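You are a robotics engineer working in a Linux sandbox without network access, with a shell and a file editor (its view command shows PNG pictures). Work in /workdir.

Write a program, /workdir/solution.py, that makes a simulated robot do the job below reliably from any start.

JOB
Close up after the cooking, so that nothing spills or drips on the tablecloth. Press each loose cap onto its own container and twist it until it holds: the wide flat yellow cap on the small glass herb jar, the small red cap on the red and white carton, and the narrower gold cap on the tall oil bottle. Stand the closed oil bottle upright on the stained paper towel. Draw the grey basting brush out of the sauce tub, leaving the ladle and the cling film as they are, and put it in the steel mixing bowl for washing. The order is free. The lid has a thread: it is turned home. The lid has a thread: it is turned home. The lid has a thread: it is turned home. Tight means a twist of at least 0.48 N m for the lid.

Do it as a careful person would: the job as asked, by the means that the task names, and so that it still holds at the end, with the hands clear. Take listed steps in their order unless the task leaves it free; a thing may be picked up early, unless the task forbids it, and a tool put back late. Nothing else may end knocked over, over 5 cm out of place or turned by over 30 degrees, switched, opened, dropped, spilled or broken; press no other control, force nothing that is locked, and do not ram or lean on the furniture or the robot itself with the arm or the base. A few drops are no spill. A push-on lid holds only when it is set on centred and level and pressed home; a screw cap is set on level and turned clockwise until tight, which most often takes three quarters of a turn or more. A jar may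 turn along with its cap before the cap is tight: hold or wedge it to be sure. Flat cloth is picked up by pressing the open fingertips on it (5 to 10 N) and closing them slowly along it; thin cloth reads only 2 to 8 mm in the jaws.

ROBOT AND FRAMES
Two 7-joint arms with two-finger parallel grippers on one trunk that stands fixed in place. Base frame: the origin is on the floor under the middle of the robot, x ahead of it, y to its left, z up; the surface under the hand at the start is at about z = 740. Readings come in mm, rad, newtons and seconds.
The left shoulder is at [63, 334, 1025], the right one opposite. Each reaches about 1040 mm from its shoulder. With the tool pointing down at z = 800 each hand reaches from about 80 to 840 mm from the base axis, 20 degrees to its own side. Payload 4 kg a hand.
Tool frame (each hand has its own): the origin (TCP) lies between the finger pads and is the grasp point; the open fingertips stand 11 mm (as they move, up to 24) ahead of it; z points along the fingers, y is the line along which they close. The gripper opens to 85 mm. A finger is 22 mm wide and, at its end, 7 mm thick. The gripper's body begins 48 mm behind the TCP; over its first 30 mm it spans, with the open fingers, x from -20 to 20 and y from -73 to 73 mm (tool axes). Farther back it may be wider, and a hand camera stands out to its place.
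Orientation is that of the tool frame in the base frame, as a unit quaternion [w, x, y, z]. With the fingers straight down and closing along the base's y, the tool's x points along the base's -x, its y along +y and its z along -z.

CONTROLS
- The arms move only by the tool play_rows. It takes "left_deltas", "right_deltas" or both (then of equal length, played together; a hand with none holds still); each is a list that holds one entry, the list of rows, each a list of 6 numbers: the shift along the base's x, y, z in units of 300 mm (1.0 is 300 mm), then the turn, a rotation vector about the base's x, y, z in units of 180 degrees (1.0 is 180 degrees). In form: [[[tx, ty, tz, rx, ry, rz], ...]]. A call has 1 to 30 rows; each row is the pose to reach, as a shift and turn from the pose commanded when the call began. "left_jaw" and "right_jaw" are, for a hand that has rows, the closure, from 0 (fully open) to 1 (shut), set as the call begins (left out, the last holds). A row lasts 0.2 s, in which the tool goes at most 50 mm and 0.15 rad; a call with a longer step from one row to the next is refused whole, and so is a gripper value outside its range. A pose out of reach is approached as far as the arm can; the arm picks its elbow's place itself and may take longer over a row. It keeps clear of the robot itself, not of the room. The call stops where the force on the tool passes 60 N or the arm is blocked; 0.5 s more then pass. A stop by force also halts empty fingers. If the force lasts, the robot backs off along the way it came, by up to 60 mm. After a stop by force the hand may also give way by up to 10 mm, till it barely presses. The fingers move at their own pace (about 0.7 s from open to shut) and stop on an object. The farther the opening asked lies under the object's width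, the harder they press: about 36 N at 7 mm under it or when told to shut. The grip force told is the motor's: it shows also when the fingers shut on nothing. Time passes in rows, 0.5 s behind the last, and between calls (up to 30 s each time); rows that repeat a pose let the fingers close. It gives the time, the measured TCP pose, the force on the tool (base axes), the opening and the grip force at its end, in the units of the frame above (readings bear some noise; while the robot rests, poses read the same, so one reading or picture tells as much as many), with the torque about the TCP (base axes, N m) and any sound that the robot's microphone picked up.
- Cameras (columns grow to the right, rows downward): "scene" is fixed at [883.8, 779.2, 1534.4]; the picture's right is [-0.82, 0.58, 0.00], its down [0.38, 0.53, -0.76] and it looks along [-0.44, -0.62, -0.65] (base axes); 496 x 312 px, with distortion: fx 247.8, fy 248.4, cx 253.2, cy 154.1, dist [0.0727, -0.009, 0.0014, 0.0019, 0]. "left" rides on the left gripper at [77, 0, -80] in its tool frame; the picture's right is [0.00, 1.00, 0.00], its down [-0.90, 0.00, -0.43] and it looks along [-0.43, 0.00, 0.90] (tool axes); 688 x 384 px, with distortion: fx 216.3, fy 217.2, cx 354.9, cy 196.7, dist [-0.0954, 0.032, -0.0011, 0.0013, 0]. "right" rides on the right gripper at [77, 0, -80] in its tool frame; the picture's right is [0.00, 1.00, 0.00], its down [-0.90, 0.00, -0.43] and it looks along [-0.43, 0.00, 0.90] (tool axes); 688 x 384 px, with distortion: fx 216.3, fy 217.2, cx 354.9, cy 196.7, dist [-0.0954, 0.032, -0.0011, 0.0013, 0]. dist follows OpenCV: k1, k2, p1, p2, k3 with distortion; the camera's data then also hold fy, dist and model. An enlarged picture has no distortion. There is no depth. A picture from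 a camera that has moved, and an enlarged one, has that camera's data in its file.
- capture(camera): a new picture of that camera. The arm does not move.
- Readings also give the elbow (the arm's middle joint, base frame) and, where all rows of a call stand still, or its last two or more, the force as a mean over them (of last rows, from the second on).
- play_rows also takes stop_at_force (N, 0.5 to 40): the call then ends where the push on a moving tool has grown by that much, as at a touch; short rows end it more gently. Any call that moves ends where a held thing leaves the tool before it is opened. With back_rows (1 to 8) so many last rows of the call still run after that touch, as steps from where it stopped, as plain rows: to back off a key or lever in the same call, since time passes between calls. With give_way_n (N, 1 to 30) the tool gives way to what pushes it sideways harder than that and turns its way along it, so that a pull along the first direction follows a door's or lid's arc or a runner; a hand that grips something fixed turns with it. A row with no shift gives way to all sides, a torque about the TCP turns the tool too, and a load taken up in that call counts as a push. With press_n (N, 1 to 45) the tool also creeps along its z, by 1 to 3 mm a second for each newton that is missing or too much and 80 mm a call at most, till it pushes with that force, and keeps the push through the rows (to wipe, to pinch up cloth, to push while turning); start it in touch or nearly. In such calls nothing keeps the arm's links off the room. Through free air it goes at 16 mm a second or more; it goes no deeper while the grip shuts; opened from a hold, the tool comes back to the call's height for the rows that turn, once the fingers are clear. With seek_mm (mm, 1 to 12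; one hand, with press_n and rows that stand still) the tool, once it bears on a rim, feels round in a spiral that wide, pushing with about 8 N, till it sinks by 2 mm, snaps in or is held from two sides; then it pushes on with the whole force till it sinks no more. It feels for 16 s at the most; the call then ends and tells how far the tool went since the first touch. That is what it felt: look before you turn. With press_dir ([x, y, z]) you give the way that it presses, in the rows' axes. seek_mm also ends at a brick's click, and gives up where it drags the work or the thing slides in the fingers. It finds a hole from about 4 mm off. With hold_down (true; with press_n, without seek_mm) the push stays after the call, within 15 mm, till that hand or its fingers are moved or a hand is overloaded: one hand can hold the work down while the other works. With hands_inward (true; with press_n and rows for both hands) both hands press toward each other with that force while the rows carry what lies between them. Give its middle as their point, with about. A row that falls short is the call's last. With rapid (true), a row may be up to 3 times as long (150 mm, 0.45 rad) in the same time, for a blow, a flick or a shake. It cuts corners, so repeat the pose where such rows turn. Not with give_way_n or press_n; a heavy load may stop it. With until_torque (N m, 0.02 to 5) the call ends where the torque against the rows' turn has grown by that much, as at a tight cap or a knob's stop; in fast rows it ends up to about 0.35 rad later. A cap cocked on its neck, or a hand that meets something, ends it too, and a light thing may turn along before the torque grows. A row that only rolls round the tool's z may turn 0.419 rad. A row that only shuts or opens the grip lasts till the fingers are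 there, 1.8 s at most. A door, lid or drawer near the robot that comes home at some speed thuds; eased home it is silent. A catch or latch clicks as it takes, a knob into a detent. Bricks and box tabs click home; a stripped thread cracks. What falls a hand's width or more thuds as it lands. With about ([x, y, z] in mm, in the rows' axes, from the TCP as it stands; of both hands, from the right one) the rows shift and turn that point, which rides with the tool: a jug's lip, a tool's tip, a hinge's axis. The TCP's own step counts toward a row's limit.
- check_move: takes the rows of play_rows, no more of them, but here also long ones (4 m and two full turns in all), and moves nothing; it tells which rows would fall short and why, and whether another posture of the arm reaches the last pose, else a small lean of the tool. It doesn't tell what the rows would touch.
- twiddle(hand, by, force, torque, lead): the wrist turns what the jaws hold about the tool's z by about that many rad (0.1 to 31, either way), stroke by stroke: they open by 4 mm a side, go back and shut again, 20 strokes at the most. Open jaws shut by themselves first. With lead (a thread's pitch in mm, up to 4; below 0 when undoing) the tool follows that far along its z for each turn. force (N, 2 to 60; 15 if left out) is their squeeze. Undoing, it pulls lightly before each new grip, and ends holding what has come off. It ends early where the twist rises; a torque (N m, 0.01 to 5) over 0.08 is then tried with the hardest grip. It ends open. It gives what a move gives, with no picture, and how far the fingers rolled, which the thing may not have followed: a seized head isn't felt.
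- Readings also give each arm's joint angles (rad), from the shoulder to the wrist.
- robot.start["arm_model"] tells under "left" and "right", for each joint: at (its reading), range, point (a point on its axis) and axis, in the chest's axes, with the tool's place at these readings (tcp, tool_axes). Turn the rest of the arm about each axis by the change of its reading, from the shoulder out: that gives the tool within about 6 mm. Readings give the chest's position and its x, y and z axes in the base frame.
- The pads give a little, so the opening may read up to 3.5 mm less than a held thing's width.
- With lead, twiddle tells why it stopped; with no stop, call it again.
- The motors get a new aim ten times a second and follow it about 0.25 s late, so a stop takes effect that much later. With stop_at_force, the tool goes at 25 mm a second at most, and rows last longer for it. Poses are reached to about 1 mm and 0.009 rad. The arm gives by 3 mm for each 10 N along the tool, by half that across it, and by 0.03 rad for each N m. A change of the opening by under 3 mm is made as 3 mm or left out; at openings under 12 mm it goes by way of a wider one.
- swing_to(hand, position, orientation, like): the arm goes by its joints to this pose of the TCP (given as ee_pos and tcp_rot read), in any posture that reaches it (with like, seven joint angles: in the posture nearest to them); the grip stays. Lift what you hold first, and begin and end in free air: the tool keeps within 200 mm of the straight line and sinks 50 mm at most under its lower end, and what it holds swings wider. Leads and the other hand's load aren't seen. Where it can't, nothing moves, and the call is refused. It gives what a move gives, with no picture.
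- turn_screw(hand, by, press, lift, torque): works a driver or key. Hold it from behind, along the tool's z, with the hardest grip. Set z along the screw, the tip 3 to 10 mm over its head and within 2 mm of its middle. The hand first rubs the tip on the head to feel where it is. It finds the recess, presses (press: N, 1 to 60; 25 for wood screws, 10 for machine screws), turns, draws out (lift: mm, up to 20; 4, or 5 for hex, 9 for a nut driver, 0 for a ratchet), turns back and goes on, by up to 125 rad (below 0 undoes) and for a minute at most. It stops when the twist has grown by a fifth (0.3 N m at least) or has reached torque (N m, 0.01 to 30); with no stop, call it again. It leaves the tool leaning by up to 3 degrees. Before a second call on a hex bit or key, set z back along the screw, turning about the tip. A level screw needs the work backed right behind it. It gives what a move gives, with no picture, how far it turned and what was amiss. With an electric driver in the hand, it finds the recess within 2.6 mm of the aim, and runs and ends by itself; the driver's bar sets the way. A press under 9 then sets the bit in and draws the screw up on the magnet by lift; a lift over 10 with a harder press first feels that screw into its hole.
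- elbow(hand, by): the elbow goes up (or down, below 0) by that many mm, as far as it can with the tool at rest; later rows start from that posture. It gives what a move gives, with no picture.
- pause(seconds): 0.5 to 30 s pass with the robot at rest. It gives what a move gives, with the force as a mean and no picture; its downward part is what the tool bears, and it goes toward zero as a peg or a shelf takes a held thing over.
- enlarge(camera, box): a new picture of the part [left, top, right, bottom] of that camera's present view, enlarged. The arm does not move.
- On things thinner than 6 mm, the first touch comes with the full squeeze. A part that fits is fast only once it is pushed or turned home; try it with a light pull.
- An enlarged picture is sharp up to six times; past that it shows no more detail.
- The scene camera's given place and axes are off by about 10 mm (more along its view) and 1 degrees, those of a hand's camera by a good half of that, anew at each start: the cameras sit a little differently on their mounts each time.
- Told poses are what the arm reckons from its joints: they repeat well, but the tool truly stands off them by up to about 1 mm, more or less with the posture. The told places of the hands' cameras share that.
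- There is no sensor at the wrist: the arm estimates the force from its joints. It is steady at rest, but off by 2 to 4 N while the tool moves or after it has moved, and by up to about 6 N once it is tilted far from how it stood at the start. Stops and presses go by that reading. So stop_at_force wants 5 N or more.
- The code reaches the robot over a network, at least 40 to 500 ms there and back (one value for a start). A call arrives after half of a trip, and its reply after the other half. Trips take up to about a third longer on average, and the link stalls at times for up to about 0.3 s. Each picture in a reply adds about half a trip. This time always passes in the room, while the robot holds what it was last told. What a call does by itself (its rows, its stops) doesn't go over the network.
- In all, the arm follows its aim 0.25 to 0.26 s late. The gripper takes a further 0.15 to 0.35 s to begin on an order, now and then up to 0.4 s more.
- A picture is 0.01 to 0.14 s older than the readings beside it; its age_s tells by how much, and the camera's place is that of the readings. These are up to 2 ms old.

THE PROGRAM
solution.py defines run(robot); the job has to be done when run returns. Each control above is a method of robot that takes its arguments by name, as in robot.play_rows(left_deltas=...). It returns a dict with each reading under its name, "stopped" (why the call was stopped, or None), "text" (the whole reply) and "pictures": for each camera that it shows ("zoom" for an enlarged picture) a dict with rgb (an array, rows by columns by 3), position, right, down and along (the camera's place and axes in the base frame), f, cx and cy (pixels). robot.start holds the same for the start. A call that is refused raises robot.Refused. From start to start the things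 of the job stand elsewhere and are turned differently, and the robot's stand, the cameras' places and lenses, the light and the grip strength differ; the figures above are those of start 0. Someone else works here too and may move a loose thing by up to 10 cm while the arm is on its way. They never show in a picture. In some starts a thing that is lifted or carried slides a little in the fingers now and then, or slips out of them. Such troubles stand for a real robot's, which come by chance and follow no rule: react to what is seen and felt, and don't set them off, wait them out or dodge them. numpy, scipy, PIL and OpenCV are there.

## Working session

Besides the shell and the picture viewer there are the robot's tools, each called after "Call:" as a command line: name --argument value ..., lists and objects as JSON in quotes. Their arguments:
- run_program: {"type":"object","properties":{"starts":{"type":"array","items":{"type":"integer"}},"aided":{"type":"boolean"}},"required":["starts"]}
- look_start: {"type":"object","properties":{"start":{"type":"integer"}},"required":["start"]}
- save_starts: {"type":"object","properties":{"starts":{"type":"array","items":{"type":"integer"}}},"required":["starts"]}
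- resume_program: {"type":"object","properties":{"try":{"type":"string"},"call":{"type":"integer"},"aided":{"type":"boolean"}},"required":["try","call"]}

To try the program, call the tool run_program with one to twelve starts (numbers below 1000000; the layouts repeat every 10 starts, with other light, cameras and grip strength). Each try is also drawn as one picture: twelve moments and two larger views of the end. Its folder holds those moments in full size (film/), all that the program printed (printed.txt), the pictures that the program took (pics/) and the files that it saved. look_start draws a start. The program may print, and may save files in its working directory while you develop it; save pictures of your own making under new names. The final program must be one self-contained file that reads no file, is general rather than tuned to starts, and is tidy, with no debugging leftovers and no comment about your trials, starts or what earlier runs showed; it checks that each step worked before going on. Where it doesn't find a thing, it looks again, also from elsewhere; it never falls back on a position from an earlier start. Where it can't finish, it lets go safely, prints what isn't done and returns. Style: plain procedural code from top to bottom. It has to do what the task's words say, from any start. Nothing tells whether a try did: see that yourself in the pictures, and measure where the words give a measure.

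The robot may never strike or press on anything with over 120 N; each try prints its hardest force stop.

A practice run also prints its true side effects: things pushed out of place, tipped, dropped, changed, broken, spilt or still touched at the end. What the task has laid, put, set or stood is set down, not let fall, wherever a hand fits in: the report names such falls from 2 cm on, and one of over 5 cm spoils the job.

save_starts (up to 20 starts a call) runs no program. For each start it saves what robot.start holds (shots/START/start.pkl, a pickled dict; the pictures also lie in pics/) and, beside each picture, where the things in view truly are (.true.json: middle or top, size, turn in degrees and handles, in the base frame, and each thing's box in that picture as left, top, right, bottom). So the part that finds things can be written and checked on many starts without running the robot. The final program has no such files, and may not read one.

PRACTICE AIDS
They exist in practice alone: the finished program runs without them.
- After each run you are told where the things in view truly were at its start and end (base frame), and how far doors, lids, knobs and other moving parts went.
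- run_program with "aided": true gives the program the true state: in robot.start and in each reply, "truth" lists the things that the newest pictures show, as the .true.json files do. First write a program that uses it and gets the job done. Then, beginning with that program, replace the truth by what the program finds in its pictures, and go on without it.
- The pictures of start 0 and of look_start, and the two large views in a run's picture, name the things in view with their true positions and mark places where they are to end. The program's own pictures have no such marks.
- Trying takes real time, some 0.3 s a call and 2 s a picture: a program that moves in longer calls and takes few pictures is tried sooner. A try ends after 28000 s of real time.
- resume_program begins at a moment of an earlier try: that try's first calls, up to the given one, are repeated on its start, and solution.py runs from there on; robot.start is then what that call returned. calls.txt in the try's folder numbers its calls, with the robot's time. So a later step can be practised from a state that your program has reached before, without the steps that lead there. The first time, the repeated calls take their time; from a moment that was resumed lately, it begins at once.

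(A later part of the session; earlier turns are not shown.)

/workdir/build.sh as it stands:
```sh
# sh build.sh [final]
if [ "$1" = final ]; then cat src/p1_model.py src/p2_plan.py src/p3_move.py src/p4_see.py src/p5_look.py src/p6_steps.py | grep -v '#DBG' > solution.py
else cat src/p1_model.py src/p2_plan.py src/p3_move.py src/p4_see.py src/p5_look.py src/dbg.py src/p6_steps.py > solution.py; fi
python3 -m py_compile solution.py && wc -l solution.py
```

Call:
run_program --starts '[50,52,54,55,56,57,58,59,61,63]'

```text
start 50: the program ran to its end; ended at 804 s after 417 calls; force stops 0; side effects: none; picture: runs/023_start50/film.png
truly, at the start (base frame, mm): spice jar middle [244.0, -149.0, 790.0], turned -22.0 degrees; passata carton middle [419.0, -215.0, 806.0], turned 0.0 degrees; olive oil bottle middle [337.0, -285.0, 884.0], turned -173.0 degrees; stained paper towel middle [358.0, 238.0, 741.0], its own corners [[233.0, 123.0, 740.0], [483.0, 125.0, 741.0], [482.0, 353.0, 740.0], [230.0, 351.0, 740.0]], 100% lying open; basting brush middle [639.0, 443.0, 837.0], turned -11.0 degrees; steel mixing bowl middle [313.0, -490.0, 795.0], turned 4.0 degrees; lid middle [330.0, 20.0, 749.0], turned 0.0 degrees; glass bowl middle [583.0, 221.0, 783.0], turned 0.0 degrees; piece of mozzarella middle [594.0, -25.0, 754.0], turned 167.0 degrees; piece of mozzarella middle [573.0, -91.0, 754.0], turned 114.0 degrees
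truly, at the end (base frame, mm): spice jar middle [245.0, -147.0, 790.0], turned -30.0 degrees; passata carton middle [421.0, -216.0, 806.0], turned -2.0 degrees; olive oil bottle middle [356.0, 234.0, 885.0], turned -180.0 degrees; stained paper towel middle [360.0, 240.0, 741.0], its own corners [[238.0, 122.0, 740.0], [488.0, 130.0, 741.0], [483.0, 358.0, 740.0], [231.0, 350.0, 740.0]], 100% lying open; basting brush middle [303.0, -554.0, 827.0], turned -100.0 degrees; steel mixing bowl middle [313.0, -490.0, 795.0], turned 4.0 degrees; lid middle [355.0, 234.0, 1022.0], turned 120.0 degrees; cling film middle [537.0, 411.0, 817.0], turned -7.0 degrees; cast-iron skillet middle [360.0, 570.0, 783.0], turned 73.0 degrees; bacon rasher middle [400.0, 475.0, 765.0]; bacon rasher middle [347.0, 536.0, 765.0]; bacon rasher middle [361.0, 575.0, 764.0]; bacon rasher middle [318.0, 500.0, 765.0]; bacon rasher middle [330.0, 457.0, 764.0]; lid middle [421.0, -216.0, 871.0], turned -154.0 degrees; round wooden board middle [345.0, 508.0, 748.0], turned 20.0 degrees
The cap of the jar is tight: 0.89 N m after 4.7 rad.
The cap of the carton is tight: 0.87 N m after 4.9 rad.
The cap of the bottle is tight: 0.75 N m after 5.1 rad.
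Done.

start 52: the program ran to its end; ended at 823 s after 470 calls; force stops 0; side effects: none; picture: runs/023_start52/film.png
truly, at the start (base frame, mm): spice jar middle [316.0, 14.0, 790.0], turned -137.0 degrees; passata carton middle [373.0, -86.0, 806.0], turned -9.0 degrees; olive oil bottle middle [441.0, -223.0, 884.0], turned -81.0 degrees; stained paper towel middle [408.0, 288.0, 741.0], its own corners [[283.0, 173.0, 740.0], [533.0, 175.0, 741.0], [532.0, 403.0, 740.0], [280.0, 401.0, 740.0]], 100% lying open; basting brush middle [689.0, 493.0, 837.0], turned -11.0 degrees; steel mixing bowl middle [357.0, -475.0, 795.0], turned 171.0 degrees; lid middle [380.0, 70.0, 749.0], turned 0.0 degrees; clean paper towel middle [428.0, 255.0, 740.0], its own corners [[314.0, 140.0, 740.0], [542.0, 140.0, 740.0], [542.0, 370.0, 740.0], [314.0, 370.0, 740.0]], 100% lying open; glass bowl middle [633.0, 271.0, 783.0], turned 0.0 degrees; lid middle [380.0, -30.0, 745.0], turned 0.0 degrees; lid middle [380.0, -150.0, 750.0], turned 0.0 degrees; egg yolk middle [607.0, 260.0, 749.0]
truly, at the end (base frame, mm): spice jar middle [316.0, 14.0, 790.0], turned -138.0 degrees; passata carton middle [373.0, -86.0, 806.0], turned -10.0 degrees; olive oil bottle middle [402.0, 293.0, 885.0], turned -89.0 degrees; stained paper towel middle [407.0, 288.0, 741.0], its own corners [[282.0, 173.0, 740.0], [532.0, 174.0, 741.0], [533.0, 402.0, 740.0], [281.0, 401.0, 740.0]], 100% lying open; basting brush middle [370.0, -547.0, 832.0], turned -81.0 degrees; steel mixing bowl middle [357.0, -475.0, 795.0], turned 171.0 degrees; lid middle [402.0, 293.0, 1022.0], turned -8.0 degrees; cling film middle [587.0, 461.0, 817.0], turned -7.0 degrees; cast-iron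 skillet middle [410.0, 620.0, 783.0], turned 73.0 degrees; bacon rasher middle [380.0, 507.0, 764.0]; bacon rasher middle [368.0, 550.0, 765.0]; bacon rasher middle [450.0, 525.0, 765.0]; bacon rasher middle [397.0, 586.0, 765.0]; bacon rasher middle [411.0, 625.0, 764.0]; round wooden board middle [395.0, 558.0, 748.0], turned 20.0 degrees
The cap of the jar is tight: 0.85 N m after 4.6 rad.
The cap of the carton is tight: 0.80 N m after 5.0 rad.
The cap of the bottle is tight: 0.77 N m after 5.0 rad.
Looking again: the carton is no longer where it was.
Done.

start 54: the program ran to its end; ended at 886 s after 456 calls; force stops 0; side effects: none; picture: runs/023_start54/film.png
truly, at the start (base frame, mm): spice jar middle [444.0, -62.0, 790.0], turned -18.0 degrees; passata carton middle [308.0, -64.0, 806.0], turned 167.0 degrees; olive oil bottle middle [370.0, -230.0, 884.0], turned 86.0 degrees; stained paper towel middle [408.0, 288.0, 741.0], its own corners [[283.0, 173.0, 740.0], [533.0, 175.0, 741.0], [532.0, 403.0, 740.0], [280.0, 401.0, 740.0]], 100% lying open; basting brush middle [689.0, 493.0, 837.0], turned -11.0 degrees; steel mixing bowl middle [392.0, -478.0, 795.0], turned 82.0 degrees; lid middle [380.0, 70.0, 749.0], turned 0.0 degrees; clean paper towel middle [428.0, 255.0, 740.0], its own corners [[314.0, 140.0, 740.0], [542.0, 140.0, 740.0], [542.0, 370.0, 740.0], [314.0, 370.0, 740.0]], 100% lying open; glass bowl middle [633.0, 271.0, 783.0], turned 0.0 degrees; lid middle [380.0, -30.0, 745.0], turned 0.0 degrees; egg yolk middle [607.0, 260.0, 749.0]
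truly, at the end (base frame, mm): spice jar middle [465.0, -54.0, 790.0], turned -36.0 degrees; passata carton middle [307.0, -63.0, 806.0], turned 167.0 degrees; olive oil bottle middle [405.0, 265.0, 883.0], turned 91.0 degrees; stained paper towel middle [411.0, 291.0, 741.0], its own corners [[289.0, 173.0, 740.0], [538.0, 180.0, 741.0], [534.0, 408.0, 740.0], [282.0, 401.0, 740.0]], 100% lying open; basting brush middle [404.0, -543.0, 828.0], turned -80.0 degrees; steel mixing bowl middle [392.0, -478.0, 795.0], turned 82.0 degrees; lid middle [405.0, 314.0, 1011.0], turned 88.0 degrees; cling film middle [587.0, 461.0, 817.0], turned -7.0 degrees; cast-iron skillet middle [410.0, 620.0, 783.0], turned 73.0 degrees; bacon rasher middle [380.0, 507.0, 764.0]; bacon rasher middle [368.0, 550.0, 765.0]; bacon rasher middle [450.0, 525.0, 765.0]; bacon rasher middle [397.0, 586.0, 765.0]; bacon rasher middle [411.0, 625.0, 764.0]; round wooden board middle [395.0, 558.0, 748.0], turned 20.0 degrees
The cap of the jar is tight: 0.76 N m after 4.6 rad.
The cap of the carton is tight: 0.77 N m after 4.9 rad.
The cap of the bottle is tight: 0.70 N m after 5.1 rad.
Done.

start 55: the program ran to its end; ended at 837 s after 449 calls; force stops 0; side effects: none; picture: runs/023_start55/film.png
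truly, at the start (base frame, mm): spice jar middle [248.0, -51.0, 790.0], turned 111.0 degrees; passata carton middle [404.0, -38.0, 806.0], turned -120.0 degrees; olive oil bottle middle [286.0, -297.0, 884.0], turned -30.0 degrees; stained paper towel middle [358.0, 238.0, 741.0], its own corners [[233.0, 123.0, 740.0], [483.0, 125.0, 741.0], [482.0, 353.0, 740.0], [230.0, 351.0, 740.0]], 100% lying open; basting brush middle [639.0, 443.0, 837.0], turned -11.0 degrees; steel mixing bowl middle [315.0, -559.0, 795.0], turned 171.0 degrees; lid middle [330.0, -200.0, 750.0], turned 0.0 degrees; lid middle [330.0, -80.0, 745.0], turned 0.0 degrees; lid middle [330.0, 20.0, 749.0], turned 0.0 degrees; piece of mozzarella middle [573.0, -91.0, 754.0], turned 114.0 degrees; clean paper towel middle [378.0, 205.0, 740.0], its own corners [[264.0, 90.0, 740.0], [492.0, 90.0, 740.0], [492.0, 320.0, 740.0], [264.0, 320.0, 740.0]], 100% lying open
truly, at the end (base frame, mm): spice jar middle [247.0, -51.0, 790.0], turned 110.0 degrees; passata carton middle [404.0, -39.0, 806.0], turned -120.0 degrees; olive oil bottle middle [353.0, 242.0, 885.0], turned -1.0 degrees; stained paper towel middle [361.0, 240.0, 741.0], its own corners [[240.0, 121.0, 740.0], [489.0, 131.0, 741.0], [482.0, 359.0, 740.0], [230.0, 349.0, 740.0]], 100% lying open; basting brush middle [303.0, -622.0, 828.0], turned -100.0 degrees; steel mixing bowl middle [315.0, -559.0, 795.0], turned 170.0 degrees; lid middle [353.0, 242.0, 1022.0], turned 94.0 degrees; cling film middle [537.0, 411.0, 817.0], turned -7.0 degrees; cast-iron skillet middle [360.0, 570.0, 783.0], turned 73.0 degrees; bacon rasher middle [400.0, 475.0, 765.0]; bacon rasher middle [347.0, 536.0, 765.0]; bacon rasher middle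 [361.0, 575.0, 764.0]; bacon rasher middle [318.0, 500.0, 765.0]; bacon rasher middle [330.0, 457.0, 764.0]; round wooden board middle [345.0, 508.0, 748.0], turned 20.0 degrees
The cap of the jar is tight: 0.81 N m after 4.6 rad.
The cap of the carton is tight: 0.78 N m after 4.8 rad.
The cap of the bottle is tight: 0.75 N m after 5.1 rad.
Done.

start 56: the program ran to its end; ended at 1042 s after 563 calls; force stops 0; side effects: passata tipped; passata was pushed out of place; picture: runs/023_start56/film.png
truly, at the start (base frame, mm): spice jar middle [388.0, -91.0, 790.0], turned -69.0 degrees; passata carton middle [271.0, -173.0, 806.0], turned -79.0 degrees; olive oil bottle middle [334.0, -276.0, 884.0], turned 14.0 degrees; stained paper towel middle [358.0, 238.0, 741.0], its own corners [[233.0, 123.0, 740.0], [483.0, 125.0, 741.0], [482.0, 353.0, 740.0], [230.0, 351.0, 740.0]], 100% lying open; basting brush middle [639.0, 443.0, 837.0], turned -11.0 degrees; steel mixing bowl middle [353.0, -538.0, 795.0], turned 180.0 degrees; lid middle [330.0, -200.0, 750.0], turned 0.0 degrees
truly, at the end (base frame, mm): spice jar middle [388.0, -89.0, 790.0], turned -75.0 degrees; passata carton middle [275.0, -202.0, 777.0], turned 108.0 degrees; olive oil bottle middle [362.0, 234.0, 885.0], turned -39.0 degrees; stained paper towel middle [361.0, 239.0, 741.0], its own corners [[236.0, 124.0, 740.0], [486.0, 125.0, 741.0], [487.0, 353.0, 740.0], [235.0, 352.0, 740.0]], 100% lying open; basting brush middle [366.0, -602.0, 828.0], turned -80.0 degrees; steel mixing bowl middle [353.0, -538.0, 795.0], turned -180.0 degrees; lid middle [362.0, 234.0, 1022.0], turned 112.0 degrees; cling film middle [537.0, 411.0, 817.0], turned -7.0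 degrees; cast-iron skillet middle [360.0, 570.0, 783.0], turned 73.0 degrees; bacon rasher middle [400.0, 475.0, 765.0]; bacon rasher middle [347.0, 536.0, 765.0]; bacon rasher middle [361.0, 575.0, 764.0]; bacon rasher middle [318.0, 500.0, 765.0]; bacon rasher middle [330.0, 457.0, 764.0]; round wooden board middle [345.0, 508.0, 748.0], turned 20.0 degrees
truly, parts that move: pepper mill top turns from 0 (shut) to 360 (open) degrees: 0 at the start, 0 to 0 on the way, 0 at the end
Looking again: right hand: stopped in row 3 (right hand): the held thing left the tool; the commanded pose is now the measured one.
The cap of the jar is tight: 0.79 N m after 4.7 rad.
The cap of the carton is tight: 1.03 N m after 4.8 rad.
Looking again: the gold cap has slipped in the fingers.
The cap of the bottle is tight: 0.78 N m after 4.9 rad.
Looking again: the carton is no longer where it was.
Done.

start 57: the program ran to its end; ended at 898 s after 476 calls; force stops 0; side effects: none; picture: runs/023_start57/film.png
truly, at the start (base frame, mm): spice jar middle [530.0, -122.0, 790.0], turned 30.0 degrees; passata carton middle [349.0, -287.0, 806.0], turned -158.0 degrees; olive oil bottle middle [526.0, -240.0, 884.0], turned -84.0 degrees; stained paper towel middle [458.0, 238.0, 741.0], its own corners [[333.0, 123.0, 740.0], [583.0, 125.0, 741.0], [582.0, 353.0, 740.0], [330.0, 351.0, 740.0]], 100% lying open; basting brush middle [739.0, 443.0, 837.0], turned -11.0 degrees; steel mixing bowl middle [428.0, -612.0, 795.0], turned 173.0 degrees; lid middle [430.0, 20.0, 749.0], turned 0.0 degrees; lid middle [430.0, -80.0, 745.0], turned 0.0 degrees; clean paper towel middle [478.0, 205.0, 740.0], its own corners [[364.0, 90.0, 740.0], [592.0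, 90.0, 740.0], [592.0, 320.0, 740.0], [364.0, 320.0, 740.0]], 100% lying open
truly, at the end (base frame, mm): spice jar middle [531.0, -122.0, 790.0], turned 30.0 degrees; passata carton middle [349.0, -287.0, 806.0], turned -160.0 degrees; olive oil bottle middle [453.0, 242.0, 885.0], turned -89.0 degrees; stained paper towel middle [461.0, 241.0, 741.0], its own corners [[338.0, 124.0, 741.0], [587.0, 130.0, 741.0], [584.0, 358.0, 740.0], [332.0, 352.0, 740.0]], 100% lying open; basting brush middle [442.0, -683.0, 832.0], turned -80.0 degrees; steel mixing bowl middle [428.0, -612.0, 795.0], turned 174.0 degrees; lid middle [453.0, 242.0, 1022.0], turned -21.0 degrees; lid middle [349.0, -287.0, 871.0], turned 145.0 degrees; cast-iron skillet middle [460.0, 570.0, 783.0], turned 73.0 degrees; bacon rasher middle [418.0, 500.0, 765.0]; bacon rasher middle [447.0, 536.0, 765.0]; bacon rasher middle [430.0, 457.0, 764.0]; bacon rasher middle [461.0, 575.0, 764.0]; bacon rasher middle [500.0, 475.0, 765.0]; cling film middle [637.0, 411.0, 817.0], turned -7.0 degrees; round wooden board middle [445.0, 508.0, 748.0], turned 20.0 degrees
Looking again: the yellow cap has slipped in the fingers.
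Looking again: the yellow cap has slipped in the fingers.
The cap of the jar is tight: 0.90 N m after 4.6 rad.
The cap of the carton is tight: 0.80 N m after 4.9 rad.
The cap of the bottle is tight: 0.76 N m after 5.1 rad.
Done.

start 58: the program ran to its end; ended at 795 s after 412 calls; force stops 0; side effects: none; picture: runs/023_start58/film.png
truly, at the start (base frame, mm): spice jar middle [319.0, -84.0, 790.0], turned -123.0 degrees; passata carton middle [460.0, -90.0, 806.0], turned 0.0 degrees; olive oil bottle middle [435.0, -233.0, 884.0], turned -164.0 degrees; stained paper towel middle [408.0, 288.0, 741.0], its own corners [[283.0, 173.0, 740.0], [533.0, 175.0, 741.0], [532.0, 403.0, 740.0], [280.0, 401.0, 740.0]], 100% lying open; basting brush middle [689.0, 493.0, 837.0], turned -11.0 degrees; steel mixing bowl middle [385.0, -477.0, 795.0], turned -8.0 degrees; lid middle [380.0, -150.0, 750.0], turned 0.0 degrees
truly, at the end (base frame, mm): spice jar middle [320.0, -82.0, 790.0], turned -136.0 degrees; passata carton middle [460.0, -91.0, 806.0], turned -3.0 degrees; olive oil bottle middle [402.0, 287.0, 885.0], turned -179.0 degrees; stained paper towel middle [408.0, 288.0, 741.0], its own corners [[283.0, 173.0, 740.0], [532.0, 175.0, 741.0], [533.0, 403.0, 740.0], [281.0, 401.0, 740.0]], 100% lying open; basting brush middle [398.0, -541.0, 828.0], turned -80.0 degrees; steel mixing bowl middle [385.0, -477.0, 795.0], turned -8.0 degrees; lid middle [402.0, 287.0, 1022.0], turned 74.0 degrees; cling film middle [587.0, 461.0, 817.0], turned -7.0 degrees; cast-iron skillet middle [410.0, 620.0, 783.0], turned 73.0 degrees; bacon rasher middle [380.0, 507.0, 764.0]; bacon rasher middle [368.0, 550.0, 765.0]; bacon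 rasher middle [450.0, 525.0, 765.0]; bacon rasher middle [397.0, 586.0, 765.0]; bacon rasher middle [411.0, 625.0, 764.0]; round wooden board middle [395.0, 558.0, 748.0], turned 20.0 degrees
The cap of the jar is tight: 0.92 N m after 4.9 rad.
The cap of the carton is tight: 0.76 N m after 5.0 rad.
The cap of the bottle is tight: 0.73 N m after 5.1 rad.
Done.

start 59: the program ran to its end; ended at 990 s after 561 calls; force stops 0; side effects: none; picture: runs/023_start59/film.png
truly, at the start (base frame, mm): spice jar middle [378.0, -140.0, 790.0], turned 41.0 degrees; passata carton middle [460.0, -140.0, 806.0], turned 0.0 degrees; olive oil bottle middle [377.0, -314.0, 884.0], turned 20.0 degrees; stained paper towel middle [408.0, 238.0, 741.0], its own corners [[283.0, 123.0, 740.0], [533.0, 125.0, 741.0], [532.0, 353.0, 740.0], [280.0, 351.0, 740.0]], 100% lying open; basting brush middle [689.0, 443.0, 837.0], turned -11.0 degrees; steel mixing bowl middle [397.0, -516.0, 795.0], turned -83.0 degrees; lid middle [380.0, 20.0, 749.0], turned 0.0 degrees; lid middle [380.0, -80.0, 745.0], turned 0.0 degrees; clean paper towel middle [428.0, 205.0, 740.0], its own corners [[314.0, 90.0, 740.0], [542.0, 90.0, 740.0], [542.0, 320.0, 740.0], [314.0, 320.0, 740.0]], 100% lying open
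truly, at the end (base frame, mm): spice jar middle [378.0, -140.0, 790.0], turned 43.0 degrees; passata carton middle [460.0, -141.0, 806.0], turned -2.0 degrees; olive oil bottle middle [402.0, 236.0, 885.0], turned 0.0 degrees; stained paper towel middle [410.0, 239.0, 741.0], its own corners [[287.0, 122.0, 740.0], [537.0, 128.0, 741.0], [533.0, 356.0, 740.0], [282.0, 350.0, 740.0]], 100% lying open; basting brush middle [409.0, -580.0, 828.0], turned -80.0 degrees; steel mixing bowl middle [397.0, -516.0, 795.0], turned -83.0 degrees; lid middle [402.0, 236.0, 1022.0], turned 55.0 degrees; cast-iron skillet middle [410.0, 570.0, 783.0], turned 73.0 degrees; cling film middle [587.0, 411.0, 817.0], turned -7.0 degrees; bacon rasher middle [397.0, 536.0, 765.0]; bacon rasher middle [368.0, 500.0, 765.0]; bacon rasher middle [411.0, 575.0, 764.0]; bacon rasher middle [450.0, 475.0, 765.0]; bacon rasher middle [380.0, 457.0, 764.0]; round wooden board middle [395.0, 508.0, 748.0], turned 20.0 degrees
The cap of the jar is tight: 0.78 N m after 4.6 rad.
Looking again: the cap of the carton does not come tight.
The cap of the carton is tight: 0.89 N m after 17.9 rad.
The cap of the bottle is tight: 0.83 N m after 5.2 rad.
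Done.

start 61: the program ran to its end; ended at 673 s after 383 calls; force stops 0; side effects: none; picture: runs/023_start61/film.png
truly, at the start (base frame, mm): spice jar middle [368.0, -206.0, 790.0], turned -68.0 degrees; passata carton middle [519.0, -216.0, 806.0], turned -134.0 degrees; olive oil bottle middle [508.0, -356.0, 884.0], turned -141.0 degrees; stained paper towel middle [458.0, 188.0, 741.0], its own corners [[333.0, 73.0, 740.0], [583.0, 75.0, 741.0], [582.0, 303.0, 740.0], [330.0, 301.0, 740.0]], 100% lying open; basting brush middle [739.0, 393.0, 837.0], turned -11.0 degrees; steel mixing bowl middle [419.0, -608.0, 795.0], turned -101.0 degrees; glass bowl middle [683.0, 171.0, 783.0], turned 0.0 degrees; lid middle [430.0, -30.0, 749.0], turned 0.0 degrees; clean paper towel middle [478.0, 155.0, 740.0], its own corners [[364.0, 40.0, 740.0], [592.0, 40.0, 740.0], [592.0, 270.0, 740.0], [364.0, 270.0, 740.0]], 100% lying open; egg yolk middle [657.0, 160.0, 749.0]; piece of mozzarella middle [694.0, -75.0, 754.0], turned 167.0 degrees; cling film middle [637.0, 361.0, 817.0], turned -7.0 degrees; egg yolk middle [699.0, 172.0, 749.0]; lid middle [430.0, -130.0, 745.0], turned 0.0 degrees
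truly, at the end (base frame, mm): spice jar middle [367.0, -207.0, 790.0], turned -69.0 degrees; passata carton middle [517.0, -216.0, 806.0], turned -134.0 degrees; olive oil bottle middle [449.0, 189.0, 885.0], turned 178.0 degrees; stained paper towel middle [458.0, 186.0, 741.0], its own corners [[334.0, 71.0, 741.0], [583.0, 74.0, 741.0], [583.0, 302.0, 740.0], [331.0, 299.0, 740.0]], 100% lying open; basting brush middle [431.0, -673.0, 828.0], turned -80.0 degrees; steel mixing bowl middle [419.0, -608.0, 795.0], turned -100.0 degrees; lid middle [449.0, 189.0, 1022.0], turned 82.0 degrees; cast-iron skillet middle [460.0, 520.0, 783.0], turned 73.0 degrees; bacon rasher middle [447.0, 486.0, 765.0]; bacon rasher middle [461.0, 525.0, 764.0]; bacon rasher middle [418.0, 450.0, 765.0]; bacon rasher middle [430.0, 407.0, 764.0]; bacon rasher middle [500.0, 425.0, 765.0]; round wooden board middle [445.0, 458.0, 748.0], turned 20.0 degrees; cling film middle [637.0, 361.0, 817.0], turned -7.0 degrees
The cap of the jar is tight: 0.77 N m after 4.6 rad.
The cap of the carton is tight: 0.98 N m after 4.8 rad.
The cap of the bottle is tight: 0.71 N m after 5.2 rad.
Done.

start 63: the program ran to its end; ended at 811 s after 430 calls; force stops 0; side effects: none; picture: runs/023_start63/film.png
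truly, at the start (base frame, mm): spice jar middle [248.0, -180.0, 790.0], turned -1.0 degrees; passata carton middle [390.0, -132.0, 806.0], turned -89.0 degrees; olive oil bottle middle [268.0, -439.0, 884.0], turned -24.0 degrees; stained paper towel middle [358.0, 188.0, 741.0], its own corners [[233.0, 73.0, 740.0], [483.0, 75.0, 741.0], [482.0, 303.0, 740.0], [230.0, 301.0, 740.0]], 100% lying open; basting brush middle [639.0, 393.0, 837.0], turned -11.0 degrees; steel mixing bowl middle [348.0, -651.0, 795.0], turned -174.0 degrees
truly, at the end (base frame, mm): spice jar middle [247.0, -181.0, 790.0], turned -2.0 degrees; passata carton middle [389.0, -131.0, 806.0], turned -89.0 degrees; olive oil bottle middle [353.0, 184.0, 885.0], turned 1.0 degrees; stained paper towel middle [356.0, 188.0, 741.0], its own corners [[232.0, 72.0, 740.0], [481.0, 75.0, 741.0], [481.0, 303.0, 740.0], [229.0, 300.0, 740.0]], 100% lying open; basting brush middle [361.0, -718.0, 829.0], turned -79.0 degrees; steel mixing bowl middle [348.0, -651.0, 795.0], turned -174.0 degrees; lid middle [353.0, 185.0, 1022.0], turned 155.0 degrees; cling film middle [537.0, 361.0, 817.0], turned -7.0 degrees; cast-iron skillet middle [360.0, 520.0, 783.0], turned 73.0 degrees; bacon rasher middle [361.0, 525.0, 764.0]; bacon rasher middle [347.0, 486.0, 765.0]; bacon rasher middle [400.0, 425.0, 765.0]; bacon rasher middle [318.0, 450.0, 765.0]; bacon rasher middle [330.0, 407.0, 764.0]; round wooden board middle [345.0, 458.0, 748.0], turned 20.0 degrees
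truly, parts that move: kitchen scale tare button slides from 0 (shut) to 2 (open) mm: -0 at the start, -0 to -0 on the way, -0 at the end
The cap of the jar is tight: 0.78 N m after 4.6 rad.
The cap of the carton is tight: 0.77 N m after 4.9 rad.
The cap of the bottle is tight: 0.74 N m after 5.2 rad.
Done.
```

```bash
cd /workdir && echo == 54; grep -vE " go |  off |find (bottle|carton|jar|bowl|yellow|gold|red)|twist|in hand" runs/023_start54/notes.txt | sed -E 's/stopped in.*//' | cut -c1-150 | tail -52
```

```text
== 54
466.8 #49c232 lifted carton 10 r [307.8, -64.4, 863.7] F [0.5, -0.4, -4.5] Tz -0.05 0.23 w 46.0 15.9  
470.3 #49c233 carried carton r [306.7, 75.6, 863.1] F [-2.0, 0.4, -3.9] Tz 0.1 0.25 w 46.0 16.8  
472.3 #49c234 lowered r [307.4, 76.3, 853.7] F [-1.5, 0.2, -2.5] Tz 0.18 0.25 w 46.0 17.0 
477.3 #50c238 examine carton [307.3  75.7   0. ] [0.71, 0.31]
480.3 #51c240 examine red cap [380.1 -30.4   0. ] [0.92]
490.0 #51c245 took red cap r [380.1, -30.6, 766.1] F [-1.4, 2.0, 1.3] Tz 0.22 0.02 w 27.1 43.2  
497.5 #52c249 examine carton [307.2  75.8   0. ] [0.7, 0.31]
497.5 #53c250 hold carton az-103 dip17 dn z90 w75 st1.9 used 0.3 yaw -1.14
508.8 #54c257 touch 4.8 r [307.2, 76.1, 894.5] F [-0.3, 1.0, 1.5] Tz 0.13 0.09 w 27.1 42.9 
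529.0 #55c268 took carton l [307.3, 76.4, 830.0] F [3.7, 0.9, 2.3] Tz 0.12 -0.37 w 73.2 10.3  
532.2 #55c269 press 4.6 {} r [307.2, 76.3, 894.7] F [-1.3, 0.2, 10.1] Tz 0.11 -0.23 w 27.1 42.7  
543.0 #55c274 took red cap r [307.8, 75.6, 893.8] F [0.4, 2.1, -1.2] Tz -0.07 -0.32 w 26.8 42.8  
557.7 #55c279 took red cap r [307.9, 75.7, 893.8] F [-0.4, -0.3, 1.6] Tz 0.21 -0.44 w 27.1 42.9  
576.4 #56c291 examine carton [307.  76.   0.] [0.17, 0.99]
612.2 #61c309 towel [406. 287.   0.] 0.4
612.2 #61c309 STEP the bottle is not closed
612.2 #61c309 room ('bottle', [np.float64(370.4281027747976), np.float64(-271.582160701946), np.float64(1.5)])
619.3 #62c312 examine bottle [ 369.9 -230.8    0. ] [0.98, 0.12]
632.0 #62c320 took bottle r [370.2, -231.0, 1009.1] F [-0.7, 1.5, -0.6] Tz 0.16 0.25 w 27.1 43.1  
633.0 #62c321 lifted bottle 10 r [370.0, -231.4, 1017.6] F [-0.4, 0.9, -7.1] Tz 0.03 0.25 w 27.1 42.4  
634.5 #62c322 carried bottle r [370.3, -272.0, 1020.9] F [-1.6, 1.0, -5.6] Tz 0.06 0.24 w 27.1 42.6  
636.6 #62c323 lowered r [371.1, -271.8, 1009.2] F [-2.3, 0.3, -3.8] Tz 0.19 0.26 w 27.1 42.6 
641.6 #63c327 examine bottle [ 370.4 -271.9    0. ] [1.02, 0.12]
651.0 #64c330 examine gold cap [ 379.9 -150.7    0. ] [0.93]
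663.1 #64c336 took gold cap r [379.4, -150.7, 767.0] F [-1.0, 1.0, 3.1] Tz 0.24 0.23 w 32.4 43.0  
670.9 #65c340 examine bottle [ 370.1 -271.8    0. ] [1.01, 0.03]
670.9 #66c341 hold bottle az-92 dip17 up z177 w62 st2.4 used 0.0 yaw -1.76
680.9 #67c345 touch 13.2 r [369.8, -271.6, 1041.7] F [-0.6, 2.7, 2.4] Tz 0.21 0.2 w 32.4 42.9 
702.8 #68c357 took bottle l [370.1, -268.7, 917.0] F [4.3, 1.0, -0.5] Tz 0.17 -0.46 w 61.6 42.4  
705.9 #68c358 press 13.2 {} r [370.3, -271.8, 1041.7] F [-1.8, 3.9, 9.4] Tz 0.18 -0.41 w 32.4 43.3  
719.2 #68c363 took gold cap r [369.6, -272.1, 1040.8] F [-1.4, 1.9, 2.0] Tz -0.01 -0.01 w 31.9 43.2  
739.8 #68c374 took gold cap r [370.1, -271.0, 1041.0] F [1.1, -0.8, 1.4] Tz 0.15 -0.16 w 32.4 42.9  
756.2 #69c386 examine bottle [ 370.4 -272.1    0. ] [0.19, 0.91]
761.1 #69c388 lifted bottle 10 l [370.8, -268.4, 928.3] F [2.9, 0.8, -6.1] Tz 0.03 -0.29 w 61.6 42.5  
774.4 #69c391 carried bottle l [406.0, 290.2, 927.0] F [1.0, 1.3, 0.9] Tz 0.0 -0.03 w 61.6 42.1  
775.9 #69c392 lowered l [405.5, 289.7, 926.6] F [3.7, 1.9, 0.4] Tz -0.01 -0.22 w 61.6 42.8 
795.5 #70c400 examine bottle [404.9 312.1   0. ] [0.18, 0.62]
797.5 #71c402 examine bottle [404.9 314.1   0. ] [0.26, 0.64]
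817.7 #76c414 towel [405. 292.   0.] 0.24
820.9 #77c416 examine bottle [405.3 311.7   0. ] [0.18, 0.59]
822.7 #78c418 examine bottle [405.4 314.7   0. ] [0.25, 0.63]
825.9 #79c420 examine jar [465.4 -54.6   0. ] [0.0, 0.9]
825.9 #79c420 STEP the carton is not back in its place
831.2 #80c423 examine carton [307.1  75.8   0. ] [0.16, 0.99]
844.1 #80c431 took carton r [307.2, 76.1, 853.7] F [-0.2, 2.0, 1.5] Tz 0.18 0.04 w 46.0 15.5  
845.9 #80c432 lifted carton 10 r [307.5, 75.8, 864.2] F [-0.2, 1.9, 2.7] Tz 0.18 0.04 w 46.0 14.2  
848.6 #80c433 carried carton r [307.8, -63.6, 864.8] F [-0.2, 4.3, 4.3] Tz 0.15 0.0 w 46.0 14.3  
849.9 #80c434 lowered r [307.1, -64.2, 864.5] F [-1.6, 1.7, 2.4] Tz 0.12 -0.02 w 46.0 14.3 
854.9 #81c438 examine carton [306.9 -63.3   0. ] [0.16, 0.99]
877.3 #86c451 towel [403. 291.   0.] 0.23
880.5 #87c453 examine bottle [405.4 311.6   0. ] [0.19, 0.59]
882.6 #88c455 examine bottle [405.4 314.4   0. ] [0.24, 0.64]
```

View /workdir/runs/023_start54/film.png

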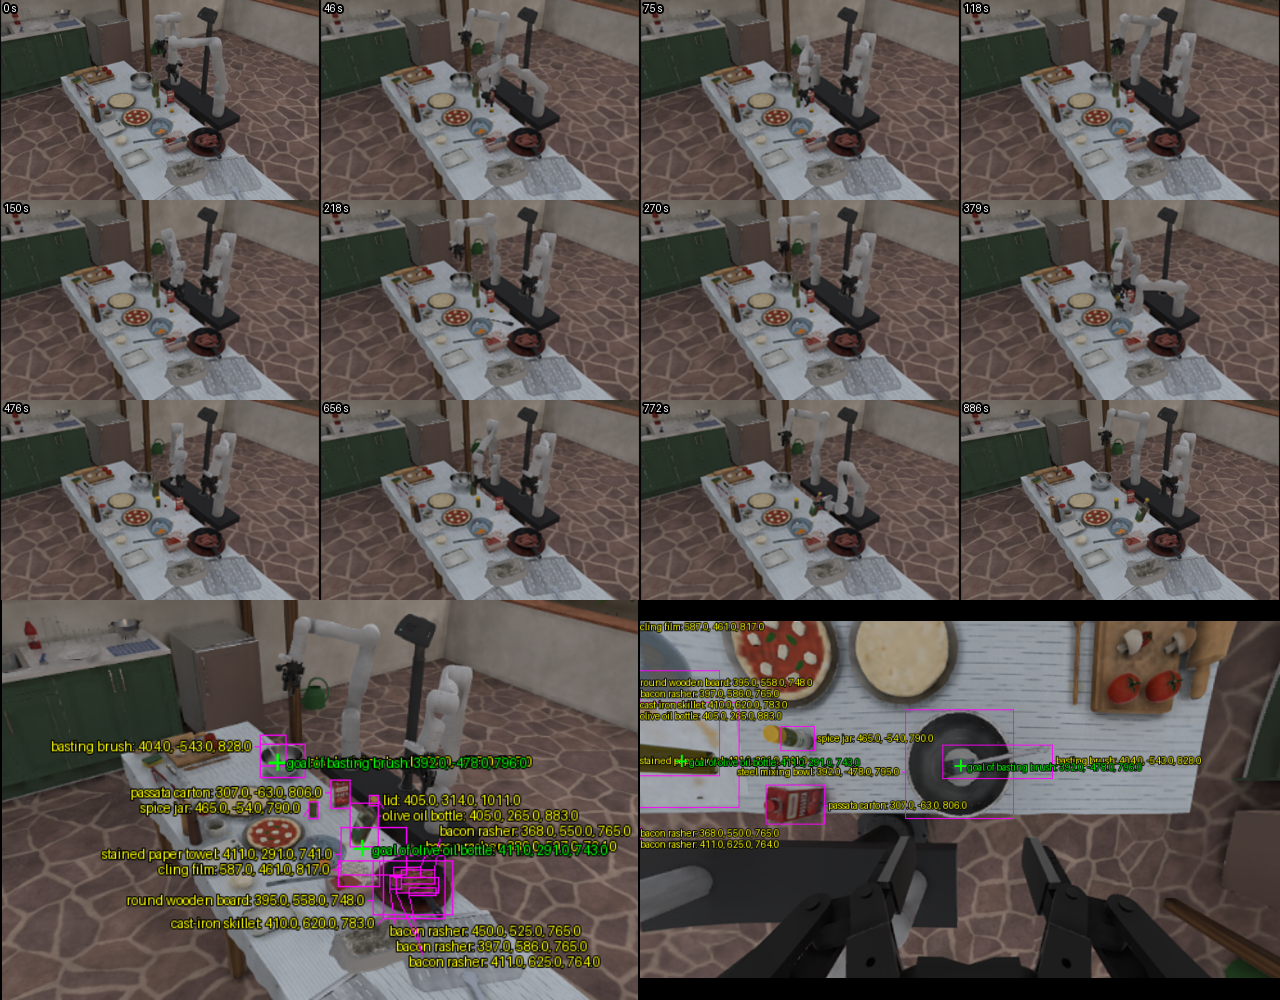

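```bash
cd /workdir && for s in 022_start44 022_start45 022_start48 022_start53 023_start50 023_start52 023_start54 023_start55 023_start56 023_start57 023_start58 023_start59 023_start61 023_start63; do echo == $s; grep -E "took (carton|bottle|jar)|lifted (carton|bottle|jar)|carried|lowered" runs/$s/notes.txt | python3 -c "
import sys,re
last={}
for l in sys.stdin:
    m=re.match(r'(\S+) #\d+c(\d+) (\w+) ?(\w*).* ([lr]) \[(.*?)\] F \[(.*?)\].* w (\S+) (\S+)',l)
    if not m: continue
    t,c,what,name,h,p,F,w,g=m.groups(); p=[float(v) for v in p.split(',')]; F=[float(v) for v in F.split(',')]
    if what=='took': last[h]=dict(name=name,z=p[2],F=F[2],g=g,w=w)
    elif h in last and what in('lifted','carried'): last[h][what]=(round(p[2]-last[h]['z'],1),F[2])
    elif what=='lowered' and h in last and 'carried' in last[h]:
        d=last.pop(h); print('  c',c,h,d['name'],'grip',d['g'],'w',d['w'],w,'F0',d['F'],'lifted',d['lifted'],'carried',d['carried'],'down at',round(p[2]-d['z'],1))
"; done
```

```text
== 022_start44
  c 266 r carton grip 18.4 w 46.1 46.1 F0 0.3 lifted (10.4, -3.7) carried (8.5, -4.4) down at 2.5
  c 364 r bottle grip 38.0 w 27.3 27.3 F0 0.9 lifted (8.4, -7.6) carried (11.8, -6.6) down at 0.4
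  c 423 l bottle grip 37.8 w 61.5 61.5 F0 0.2 lifted (6.8, -8.2) carried (12.7, -6.7) down at 0.9
  c 454 r carton grip 18.4 w 46.1 46.1 F0 0.1 lifted (9.4, -6.8) carried (10.7, -7.2) down at -0.1
== 022_start45
  c 235 r carton grip 20.9 w 45.8 45.8 F0 2.6 lifted (8.6, -4.4) carried (9.0, -4.8) down at 0.2
  c 378 l bottle grip 43.9 w 61.6 61.6 F0 -0.2 lifted (7.4, -10.2) carried (12.3, -7.9) down at 1.1
  c 416 r carton grip 20.6 w 45.8 45.8 F0 0.6 lifted (9.6, -3.7) carried (10.1, -2.5) down at -0.3
== 022_start48
  c 373 l bottle grip 38.7 w 61.6 61.6 F0 2.9 lifted (31.1, -4.7) carried (31.2, -4.7) down at 0.8
== 022_start53
  c 242 r carton grip 22.0 w 45.6 45.6 F0 1.0 lifted (9.5, -4.5) carried (9.4, -3.8) down at -0.1
  c 380 l bottle grip 45.0 w 61.6 61.6 F0 1.5 lifted (12.1, -6.3) carried (9.1, -4.6) down at 0.5
  c 413 r carton grip 21.9 w 45.6 45.6 F0 1.9 lifted (9.5, -4.5) carried (10.3, -4.1) down at 0.1
== 023_start50
  c 323 r bottle grip 40.9 w 27.2 27.2 F0 -0.2 lifted (8.7, -7.0) carried (10.8, -7.7) down at -0.1
  c 395 l bottle grip 41.1 w 61.6 61.6 F0 0.6 lifted (7.5, -7.7) carried (13.1, -7.4) down at 0.8
== 023_start52
  c 229 r carton grip 22.1 w 45.5 45.5 F0 0.5 lifted (8.7, -5.2) carried (10.5, -5.4) down at 0.0
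  c 390 l bottle grip 45.9 w 61.4 61.4 F0 2.1 lifted (10.3, -6.9) carried (10.8, -5.0) down at 1.0
  c 424 r carton grip 21.8 w 45.9 45.5 F0 0.9 lifted (9.9, -4.7) carried (7.8, 0.0) down at 7.7
  c 454 r carton grip 22.1 w 45.9 45.9 F0 0.4 lifted (9.4, -6.0) carried (10.4, -5.9) down at 0.1
== 023_start54
  c 234 r carton grip 16.8 w 46.0 46.0 F0 0.9 lifted (9.8, -4.5) carried (9.2, -3.9) down at -0.2
  c 323 r bottle grip 43.1 w 27.1 27.1 F0 -0.6 lifted (8.5, -7.1) carried (11.8, -5.6) down at 0.1
  c 392 l bottle grip 42.4 w 61.6 61.6 F0 -0.5 lifted (11.3, -6.1) carried (10.0, 0.9) down at 9.6
  c 434 r carton grip 15.5 w 46.0 46.0 F0 1.5 lifted (10.5, 2.7) carried (11.1, 4.3) down at 10.8
== 023_start55
  c 239 r carton grip 21.8 w 46.0 46.0 F0 0.5 lifted (10.2, -3.7) carried (9.6, -4.7) down at 0.8
  c 389 l bottle grip 44.5 w 61.6 61.6 F0 2.0 lifted (10.4, -6.0) carried (8.9, -4.6) down at 1.2
  c 427 r carton grip 21.0 w 46.0 46.0 F0 4.4 lifted (9.1, -2.2) carried (10.4, -2.6) down at -0.1
== 023_start56
  c 285 r carton grip 21.4 w 45.4 45.4 F0 -0.1 lifted (9.3, -5.6) carried (11.0, -4.7) down at 0.3
  c 374 r bottle grip 44.6 w 26.2 26.2 F0 0.7 lifted (8.4, -8.2) carried (11.9, -6.9) down at -0.1
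  c 482 l bottle grip 45.1 w 61.4 61.4 F0 1.1 lifted (6.0, -7.6) carried (12.8, -6.4) down at 0.3
  c 516 r carton grip 21.4 w 45.4 45.4 F0 -0.4 lifted (12.4, 4.4) carried (7.8, -4.2) down at 8.1
== 023_start57
  c 453 l bottle grip 42.9 w 61.6 61.6 F0 -2.1 lifted (10.4, -8.8) carried (8.0, -7.1) down at 7.9
== 023_start58
  c 385 l bottle grip 43.2 w 61.6 61.6 F0 -1.3 lifted (31.7, -7.7) carried (32.8, -7.6) down at 0.9
== 023_start59
  c 147 r jar grip 41.7 w 42.0 42.0 F0 -0.5 lifted (9.2, -2.7) carried (9.5, -1.5) down at -0.2
  c 510 l bottle grip 41.1 w 61.6 61.6 F0 0.4 lifted (31.8, -6.7) carried (31.8, -8.0) down at 0.9
  c 544 r jar grip 42.1 w 41.7 41.7 F0 3.1 lifted (9.6, -2.4) carried (10.2, -1.0) down at 0.2
== 023_start61
  c 359 l bottle grip 35.6 w 61.7 61.7 F0 -0.1 lifted (30.9, -9.3) carried (31.1, -5.4) down at 0.7
== 023_start63
  c 232 r carton grip 19.1 w 45.6 45.6 F0 0.3 lifted (9.4, -5.3) carried (10.4, -3.6) down at 0.1
  c 379 l bottle grip 39.4 w 61.5 61.5 F0 0.3 lifted (7.6, -7.6) carried (12.6, -5.7) down at 1.0
  c 414 r carton grip 19.1 w 45.6 45.6 F0 0.4 lifted (10.2, -6.0) carried (10.8, -2.8) down at -0.1
```

```bash
cd /workdir && echo == 56; grep -E "TROUBLE|HEARD|in hand|STEP|took|lifted" runs/023_start56/notes.txt | sed -E 's/stopped in.*//; s/F \[.*Tz//' | cut -c1-120 | grep -v "cap r" ; tail -14 runs/023_start56/notes.txt | cut -c1-130; echo == 57;  grep -E "TROUBLE|HEARD|in hand|touch" runs/023_start57/notes.txt | cut -c1-100; echo == 52; grep -E "examine carton|TROUBLE" runs/023_start52/notes.txt | tail -6
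```

```text
== 56
145.1 #25c73 STEP the brush is not in the bowl
177.9 #28c92 took brush l [591.3, 454.7, 857.3]  0.03 0.04 w 29.4 44.6  
180.7 #28c94 lifted brush l [591.4, 454.5, 987.0]  -0.05 -0.01 w 29.4 45.0  
221.6 #30c115 took brush r [359.0, 201.9, 767.9]  0.02 -0.05 w 10.2 44.6  
224.2 #30c117 HEARD call 117 ['
224.2 #30c117 TROUBLE right hand: 
256.3 #35c135 STEP the brush is not in the bowl
288.4 #38c151 took brush r [359.9, 204.0, 766.7]  -0.02 0.1 w 10.2 45.0  
291.3 #38c153 lifted brush r [360.8, 203.3, 896.8]  -0.12 0.09 w 10.2 44.7  
335.6 #45c179 STEP the jar is not closed
355.3 #48c193 in hand yellow cap [1.15 0.91]
361.8 #49c197 in hand yellow cap [1.03 0.85]
369.5 #50c203 in hand yellow cap [0.96 0.88]
394.2 #50c215 took jar l [388.1, -84.6, 786.8]  -0.12 0.29 w 41.9 44.7  
486.6 #56c272 STEP the carton is not closed
521.2 #57c282 took carton r [271.2, -172.9, 853.5]  0.08 0.1 w 45.4 21.4  
522.1 #57c283 lifted carton 10 r [270.8, -173.2, 862.8]  -0.05 0.13 w 45.4 21.6  
549.2 #61c300 in hand red cap [1.44 0.79]
551.3 #62c302 in hand red cap [1.37 0.74]
555.3 #63c305 in hand red cap [1.9  0.78]
571.4 #63c315 took carton l [273.3, 52.7, 813.5]  -0.17 0.23 w 46.1 24.7  
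660.7 #69c360 STEP the bottle is not closed
677.2 #70c371 took bottle r [335.4, -276.2, 1008.6]  0.06 0.12 w 26.2 44.6  
678.3 #70c372 lifted bottle 10 r [334.9, -277.4, 1017.0]  0.05 0.11 w 26.2 44.6  
714.7 #74c397 in hand gold cap [0.23 0.77]
714.7 #74c397 TROUBLE the gold cap has slipped in the fingers
763.7 #79c419 STEP the bottle is not closed
793.4 #82c438 in hand gold cap [0.96 0.76]
807.8 #83c442 in hand gold cap [0.84 0.77]
813.3 #84c445 in hand gold cap [0.81 0.79]
833.6 #84c456 took bottle l [332.6, -331.5, 916.7]  0.15 0.25 w 61.4 45.1  
879.4 #85c479 lifted bottle 10 l [333.1, -330.3, 922.7]  0.11 0.18 w 61.4 44.3  
931.8 #91c503 STEP the carton is not back in its place
946.5 #92c513 took carton r [272.0, 47.3, 854.3]  0.05 0.08 w 45.4 21.4  
948.6 #92c514 lifted carton 10 r [272.1, 47.9, 866.7]  -0.11 0.07 w 45.4 24.5  
960.1 #93c520 TROUBLE the carton is no longer where it was
1014.6 #103c549   off None [-1.01 -0.06 -0.78 -0.02 -0.2  -0.02  0.24]
1018.0 #104c551 go left [ 380.  405. 1150.] glide
1020.6 #104c552   off None [ 0.63 -0.05  0.47  0.01  0.16 -0.   -0.18]
1023.0 #105c554 go right [ 300. -615. 1150.] glide
1024.8 #105c555   off None [ 0.25 -0.01  0.25  0.    0.   -0.    0.01]
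1024.8 #106c556 go right [ 300. -385. 1150.] glide
1028.2 #106c557   off None [-0.4   0.   -0.21 -0.01 -0.13  0.02  0.2 ]
1028.2 #107c558 go right [ 300. -155. 1150.] swing
1033.2 #108c560 towel [360. 236.   0.] 0.23
1033.2 #108c560 find carton [296. -86.   0.] 0.18
1033.2 #108c560 go left [ 400.  520. 1180.] glide
1035.0 #108c561   off None [ 0.3  -0.01  0.29  0.01  0.01  0.   -0.  ]
1035.0 #108c561 go right [ 320. -500. 1180.] glide
1038.5 #108c562   off None [ 1.21 -0.21  0.73  0.02  0.39 -0.01 -0.47]
== 57
277.4 #40c150 in hand yellow cap [0.24 0.77]
277.4 #40c150 TROUBLE the yellow cap has slipped in the fingers
362.5 #48c192 in hand yellow cap [0.23 0.78]
362.5 #48c192 TROUBLE the yellow cap has slipped in the fingers
446.9 #56c234 in hand yellow cap [1.08 0.84]
449.7 #57c236 in hand yellow cap [1.   0.86]
457.7 #57c241 touch 12.1 r [531.1, -121.9, 854.1] F [0.1, -1.3, 1.1] Tz -0.07 -0.08 w 38.7 42.2 stop
457.7 #58c242 in hand yellow cap [0.98 0.85]
587.9 #67c315 in hand red cap [1.66 0.78]
602.6 #68c320 in hand red cap [1.18 0.74]
609.4 #68c325 touch 4.6 r [349.2, -286.6, 894.7] F [-0.1, 0.2, 1.1] Tz -0.04 0.02 w 26.8 42.9 stoppe
609.4 #69c326 in hand red cap [1.63 0.74]
747.6 #78c398 in hand gold cap [0.7  0.73]
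751.0 #79c400 in hand gold cap [0.71 0.81]
757.6 #79c405 touch 0.7 r [527.4, -239.6, 1054.2] F [-0.5, 0.1, 0.6] Tz -0.15 0.0 w 32.4 42.5 stoppe
757.6 #80c406 in hand gold cap [0.76 0.85]
787.3 #80c419 press 13.9 {'seek_mm': 5} r [525.9, -240.1, 1041.0] F [0.5, -1.1, 1.3] Tz -0.06 -0.24 
== 52
740.1 #74c413 examine carton [ 474.1 -104.9    0. ] [0.16, 0.98]
760.3 #75c428 examine carton [412.1 -84.5   0. ] [0.16, 0.32]
760.3 #75c428 TROUBLE the carton is no longer where it was
785.5 #81c444 examine carton [439.9 -98.1   0. ] [0.16, 0.98]
787.1 #82c446 examine carton [439.7 -97.9   0. ] [0.16, 0.99]
804.5 #83c458 examine carton [372.7 -86.3   0. ] [0.16, 0.99]
```

```bash
cd /workdir && cat show.py; cat mk.sh; python3 show.py v/a.png 4 400 runs/023_start57/d040_zoom.pkl runs/023_start57/d048_zoom.pkl runs/023_start57/d056_zoom.pkl runs/023_start56/d074_zoom.pkl runs/023_start56/d082_zoom.pkl runs/023_start52/d075_zoom.pkl runs/023_start54/d071_zoom.pkl runs/023_start56/d093_zoom.pkl; sed -n '386,393p' runs/023_start54/calls.txt | cut -c1-200
```

```text
import sys,pickle,glob,cv2,numpy as np
out,cols,w=sys.argv[1],int(sys.argv[2]),int(sys.argv[3])
ims=[]
for f in sys.argv[4:]:
    d=pickle.load(open(f,'rb')); im=np.ascontiguousarray(np.asarray(d['pic']['rgb'])[...,::-1]).astype(np.uint8)
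    im=cv2.resize(im,(w,int(im.shape[0]*w/im.shape[1])),interpolation=cv2.INTER_AREA)
    cv2.putText(im,f.split('/')[-1][:-4],(4,14),0,.45,(0,255,255),1); ims.append(im)
h=max(i.shape[0] for i in ims)
ims=[np.pad(i,((0,h-i.shape[0]),(0,0),(0,0))) for i in ims]
while len(ims)%cols: ims.append(np.zeros_like(ims[0]))
cv2.imwrite(out,np.vstack([np.hstack(ims[i:i+cols]) for i in range(0,len(ims),cols)]))
# sh mk.sh test.py : debug build with run() replaced by the test's
sh build.sh >/dev/null; cat "$1" >> solution.py; python3 -m py_compile solution.py
386 756.5 s enlarge
387 759.3 s play_rows
388 761.1 s play_rows
389 766.5 s play_rows
390 771.9 s play_rows
391 774.4 s play_rows
392 775.9 s play_rows
393 778.0 s play_rows
```

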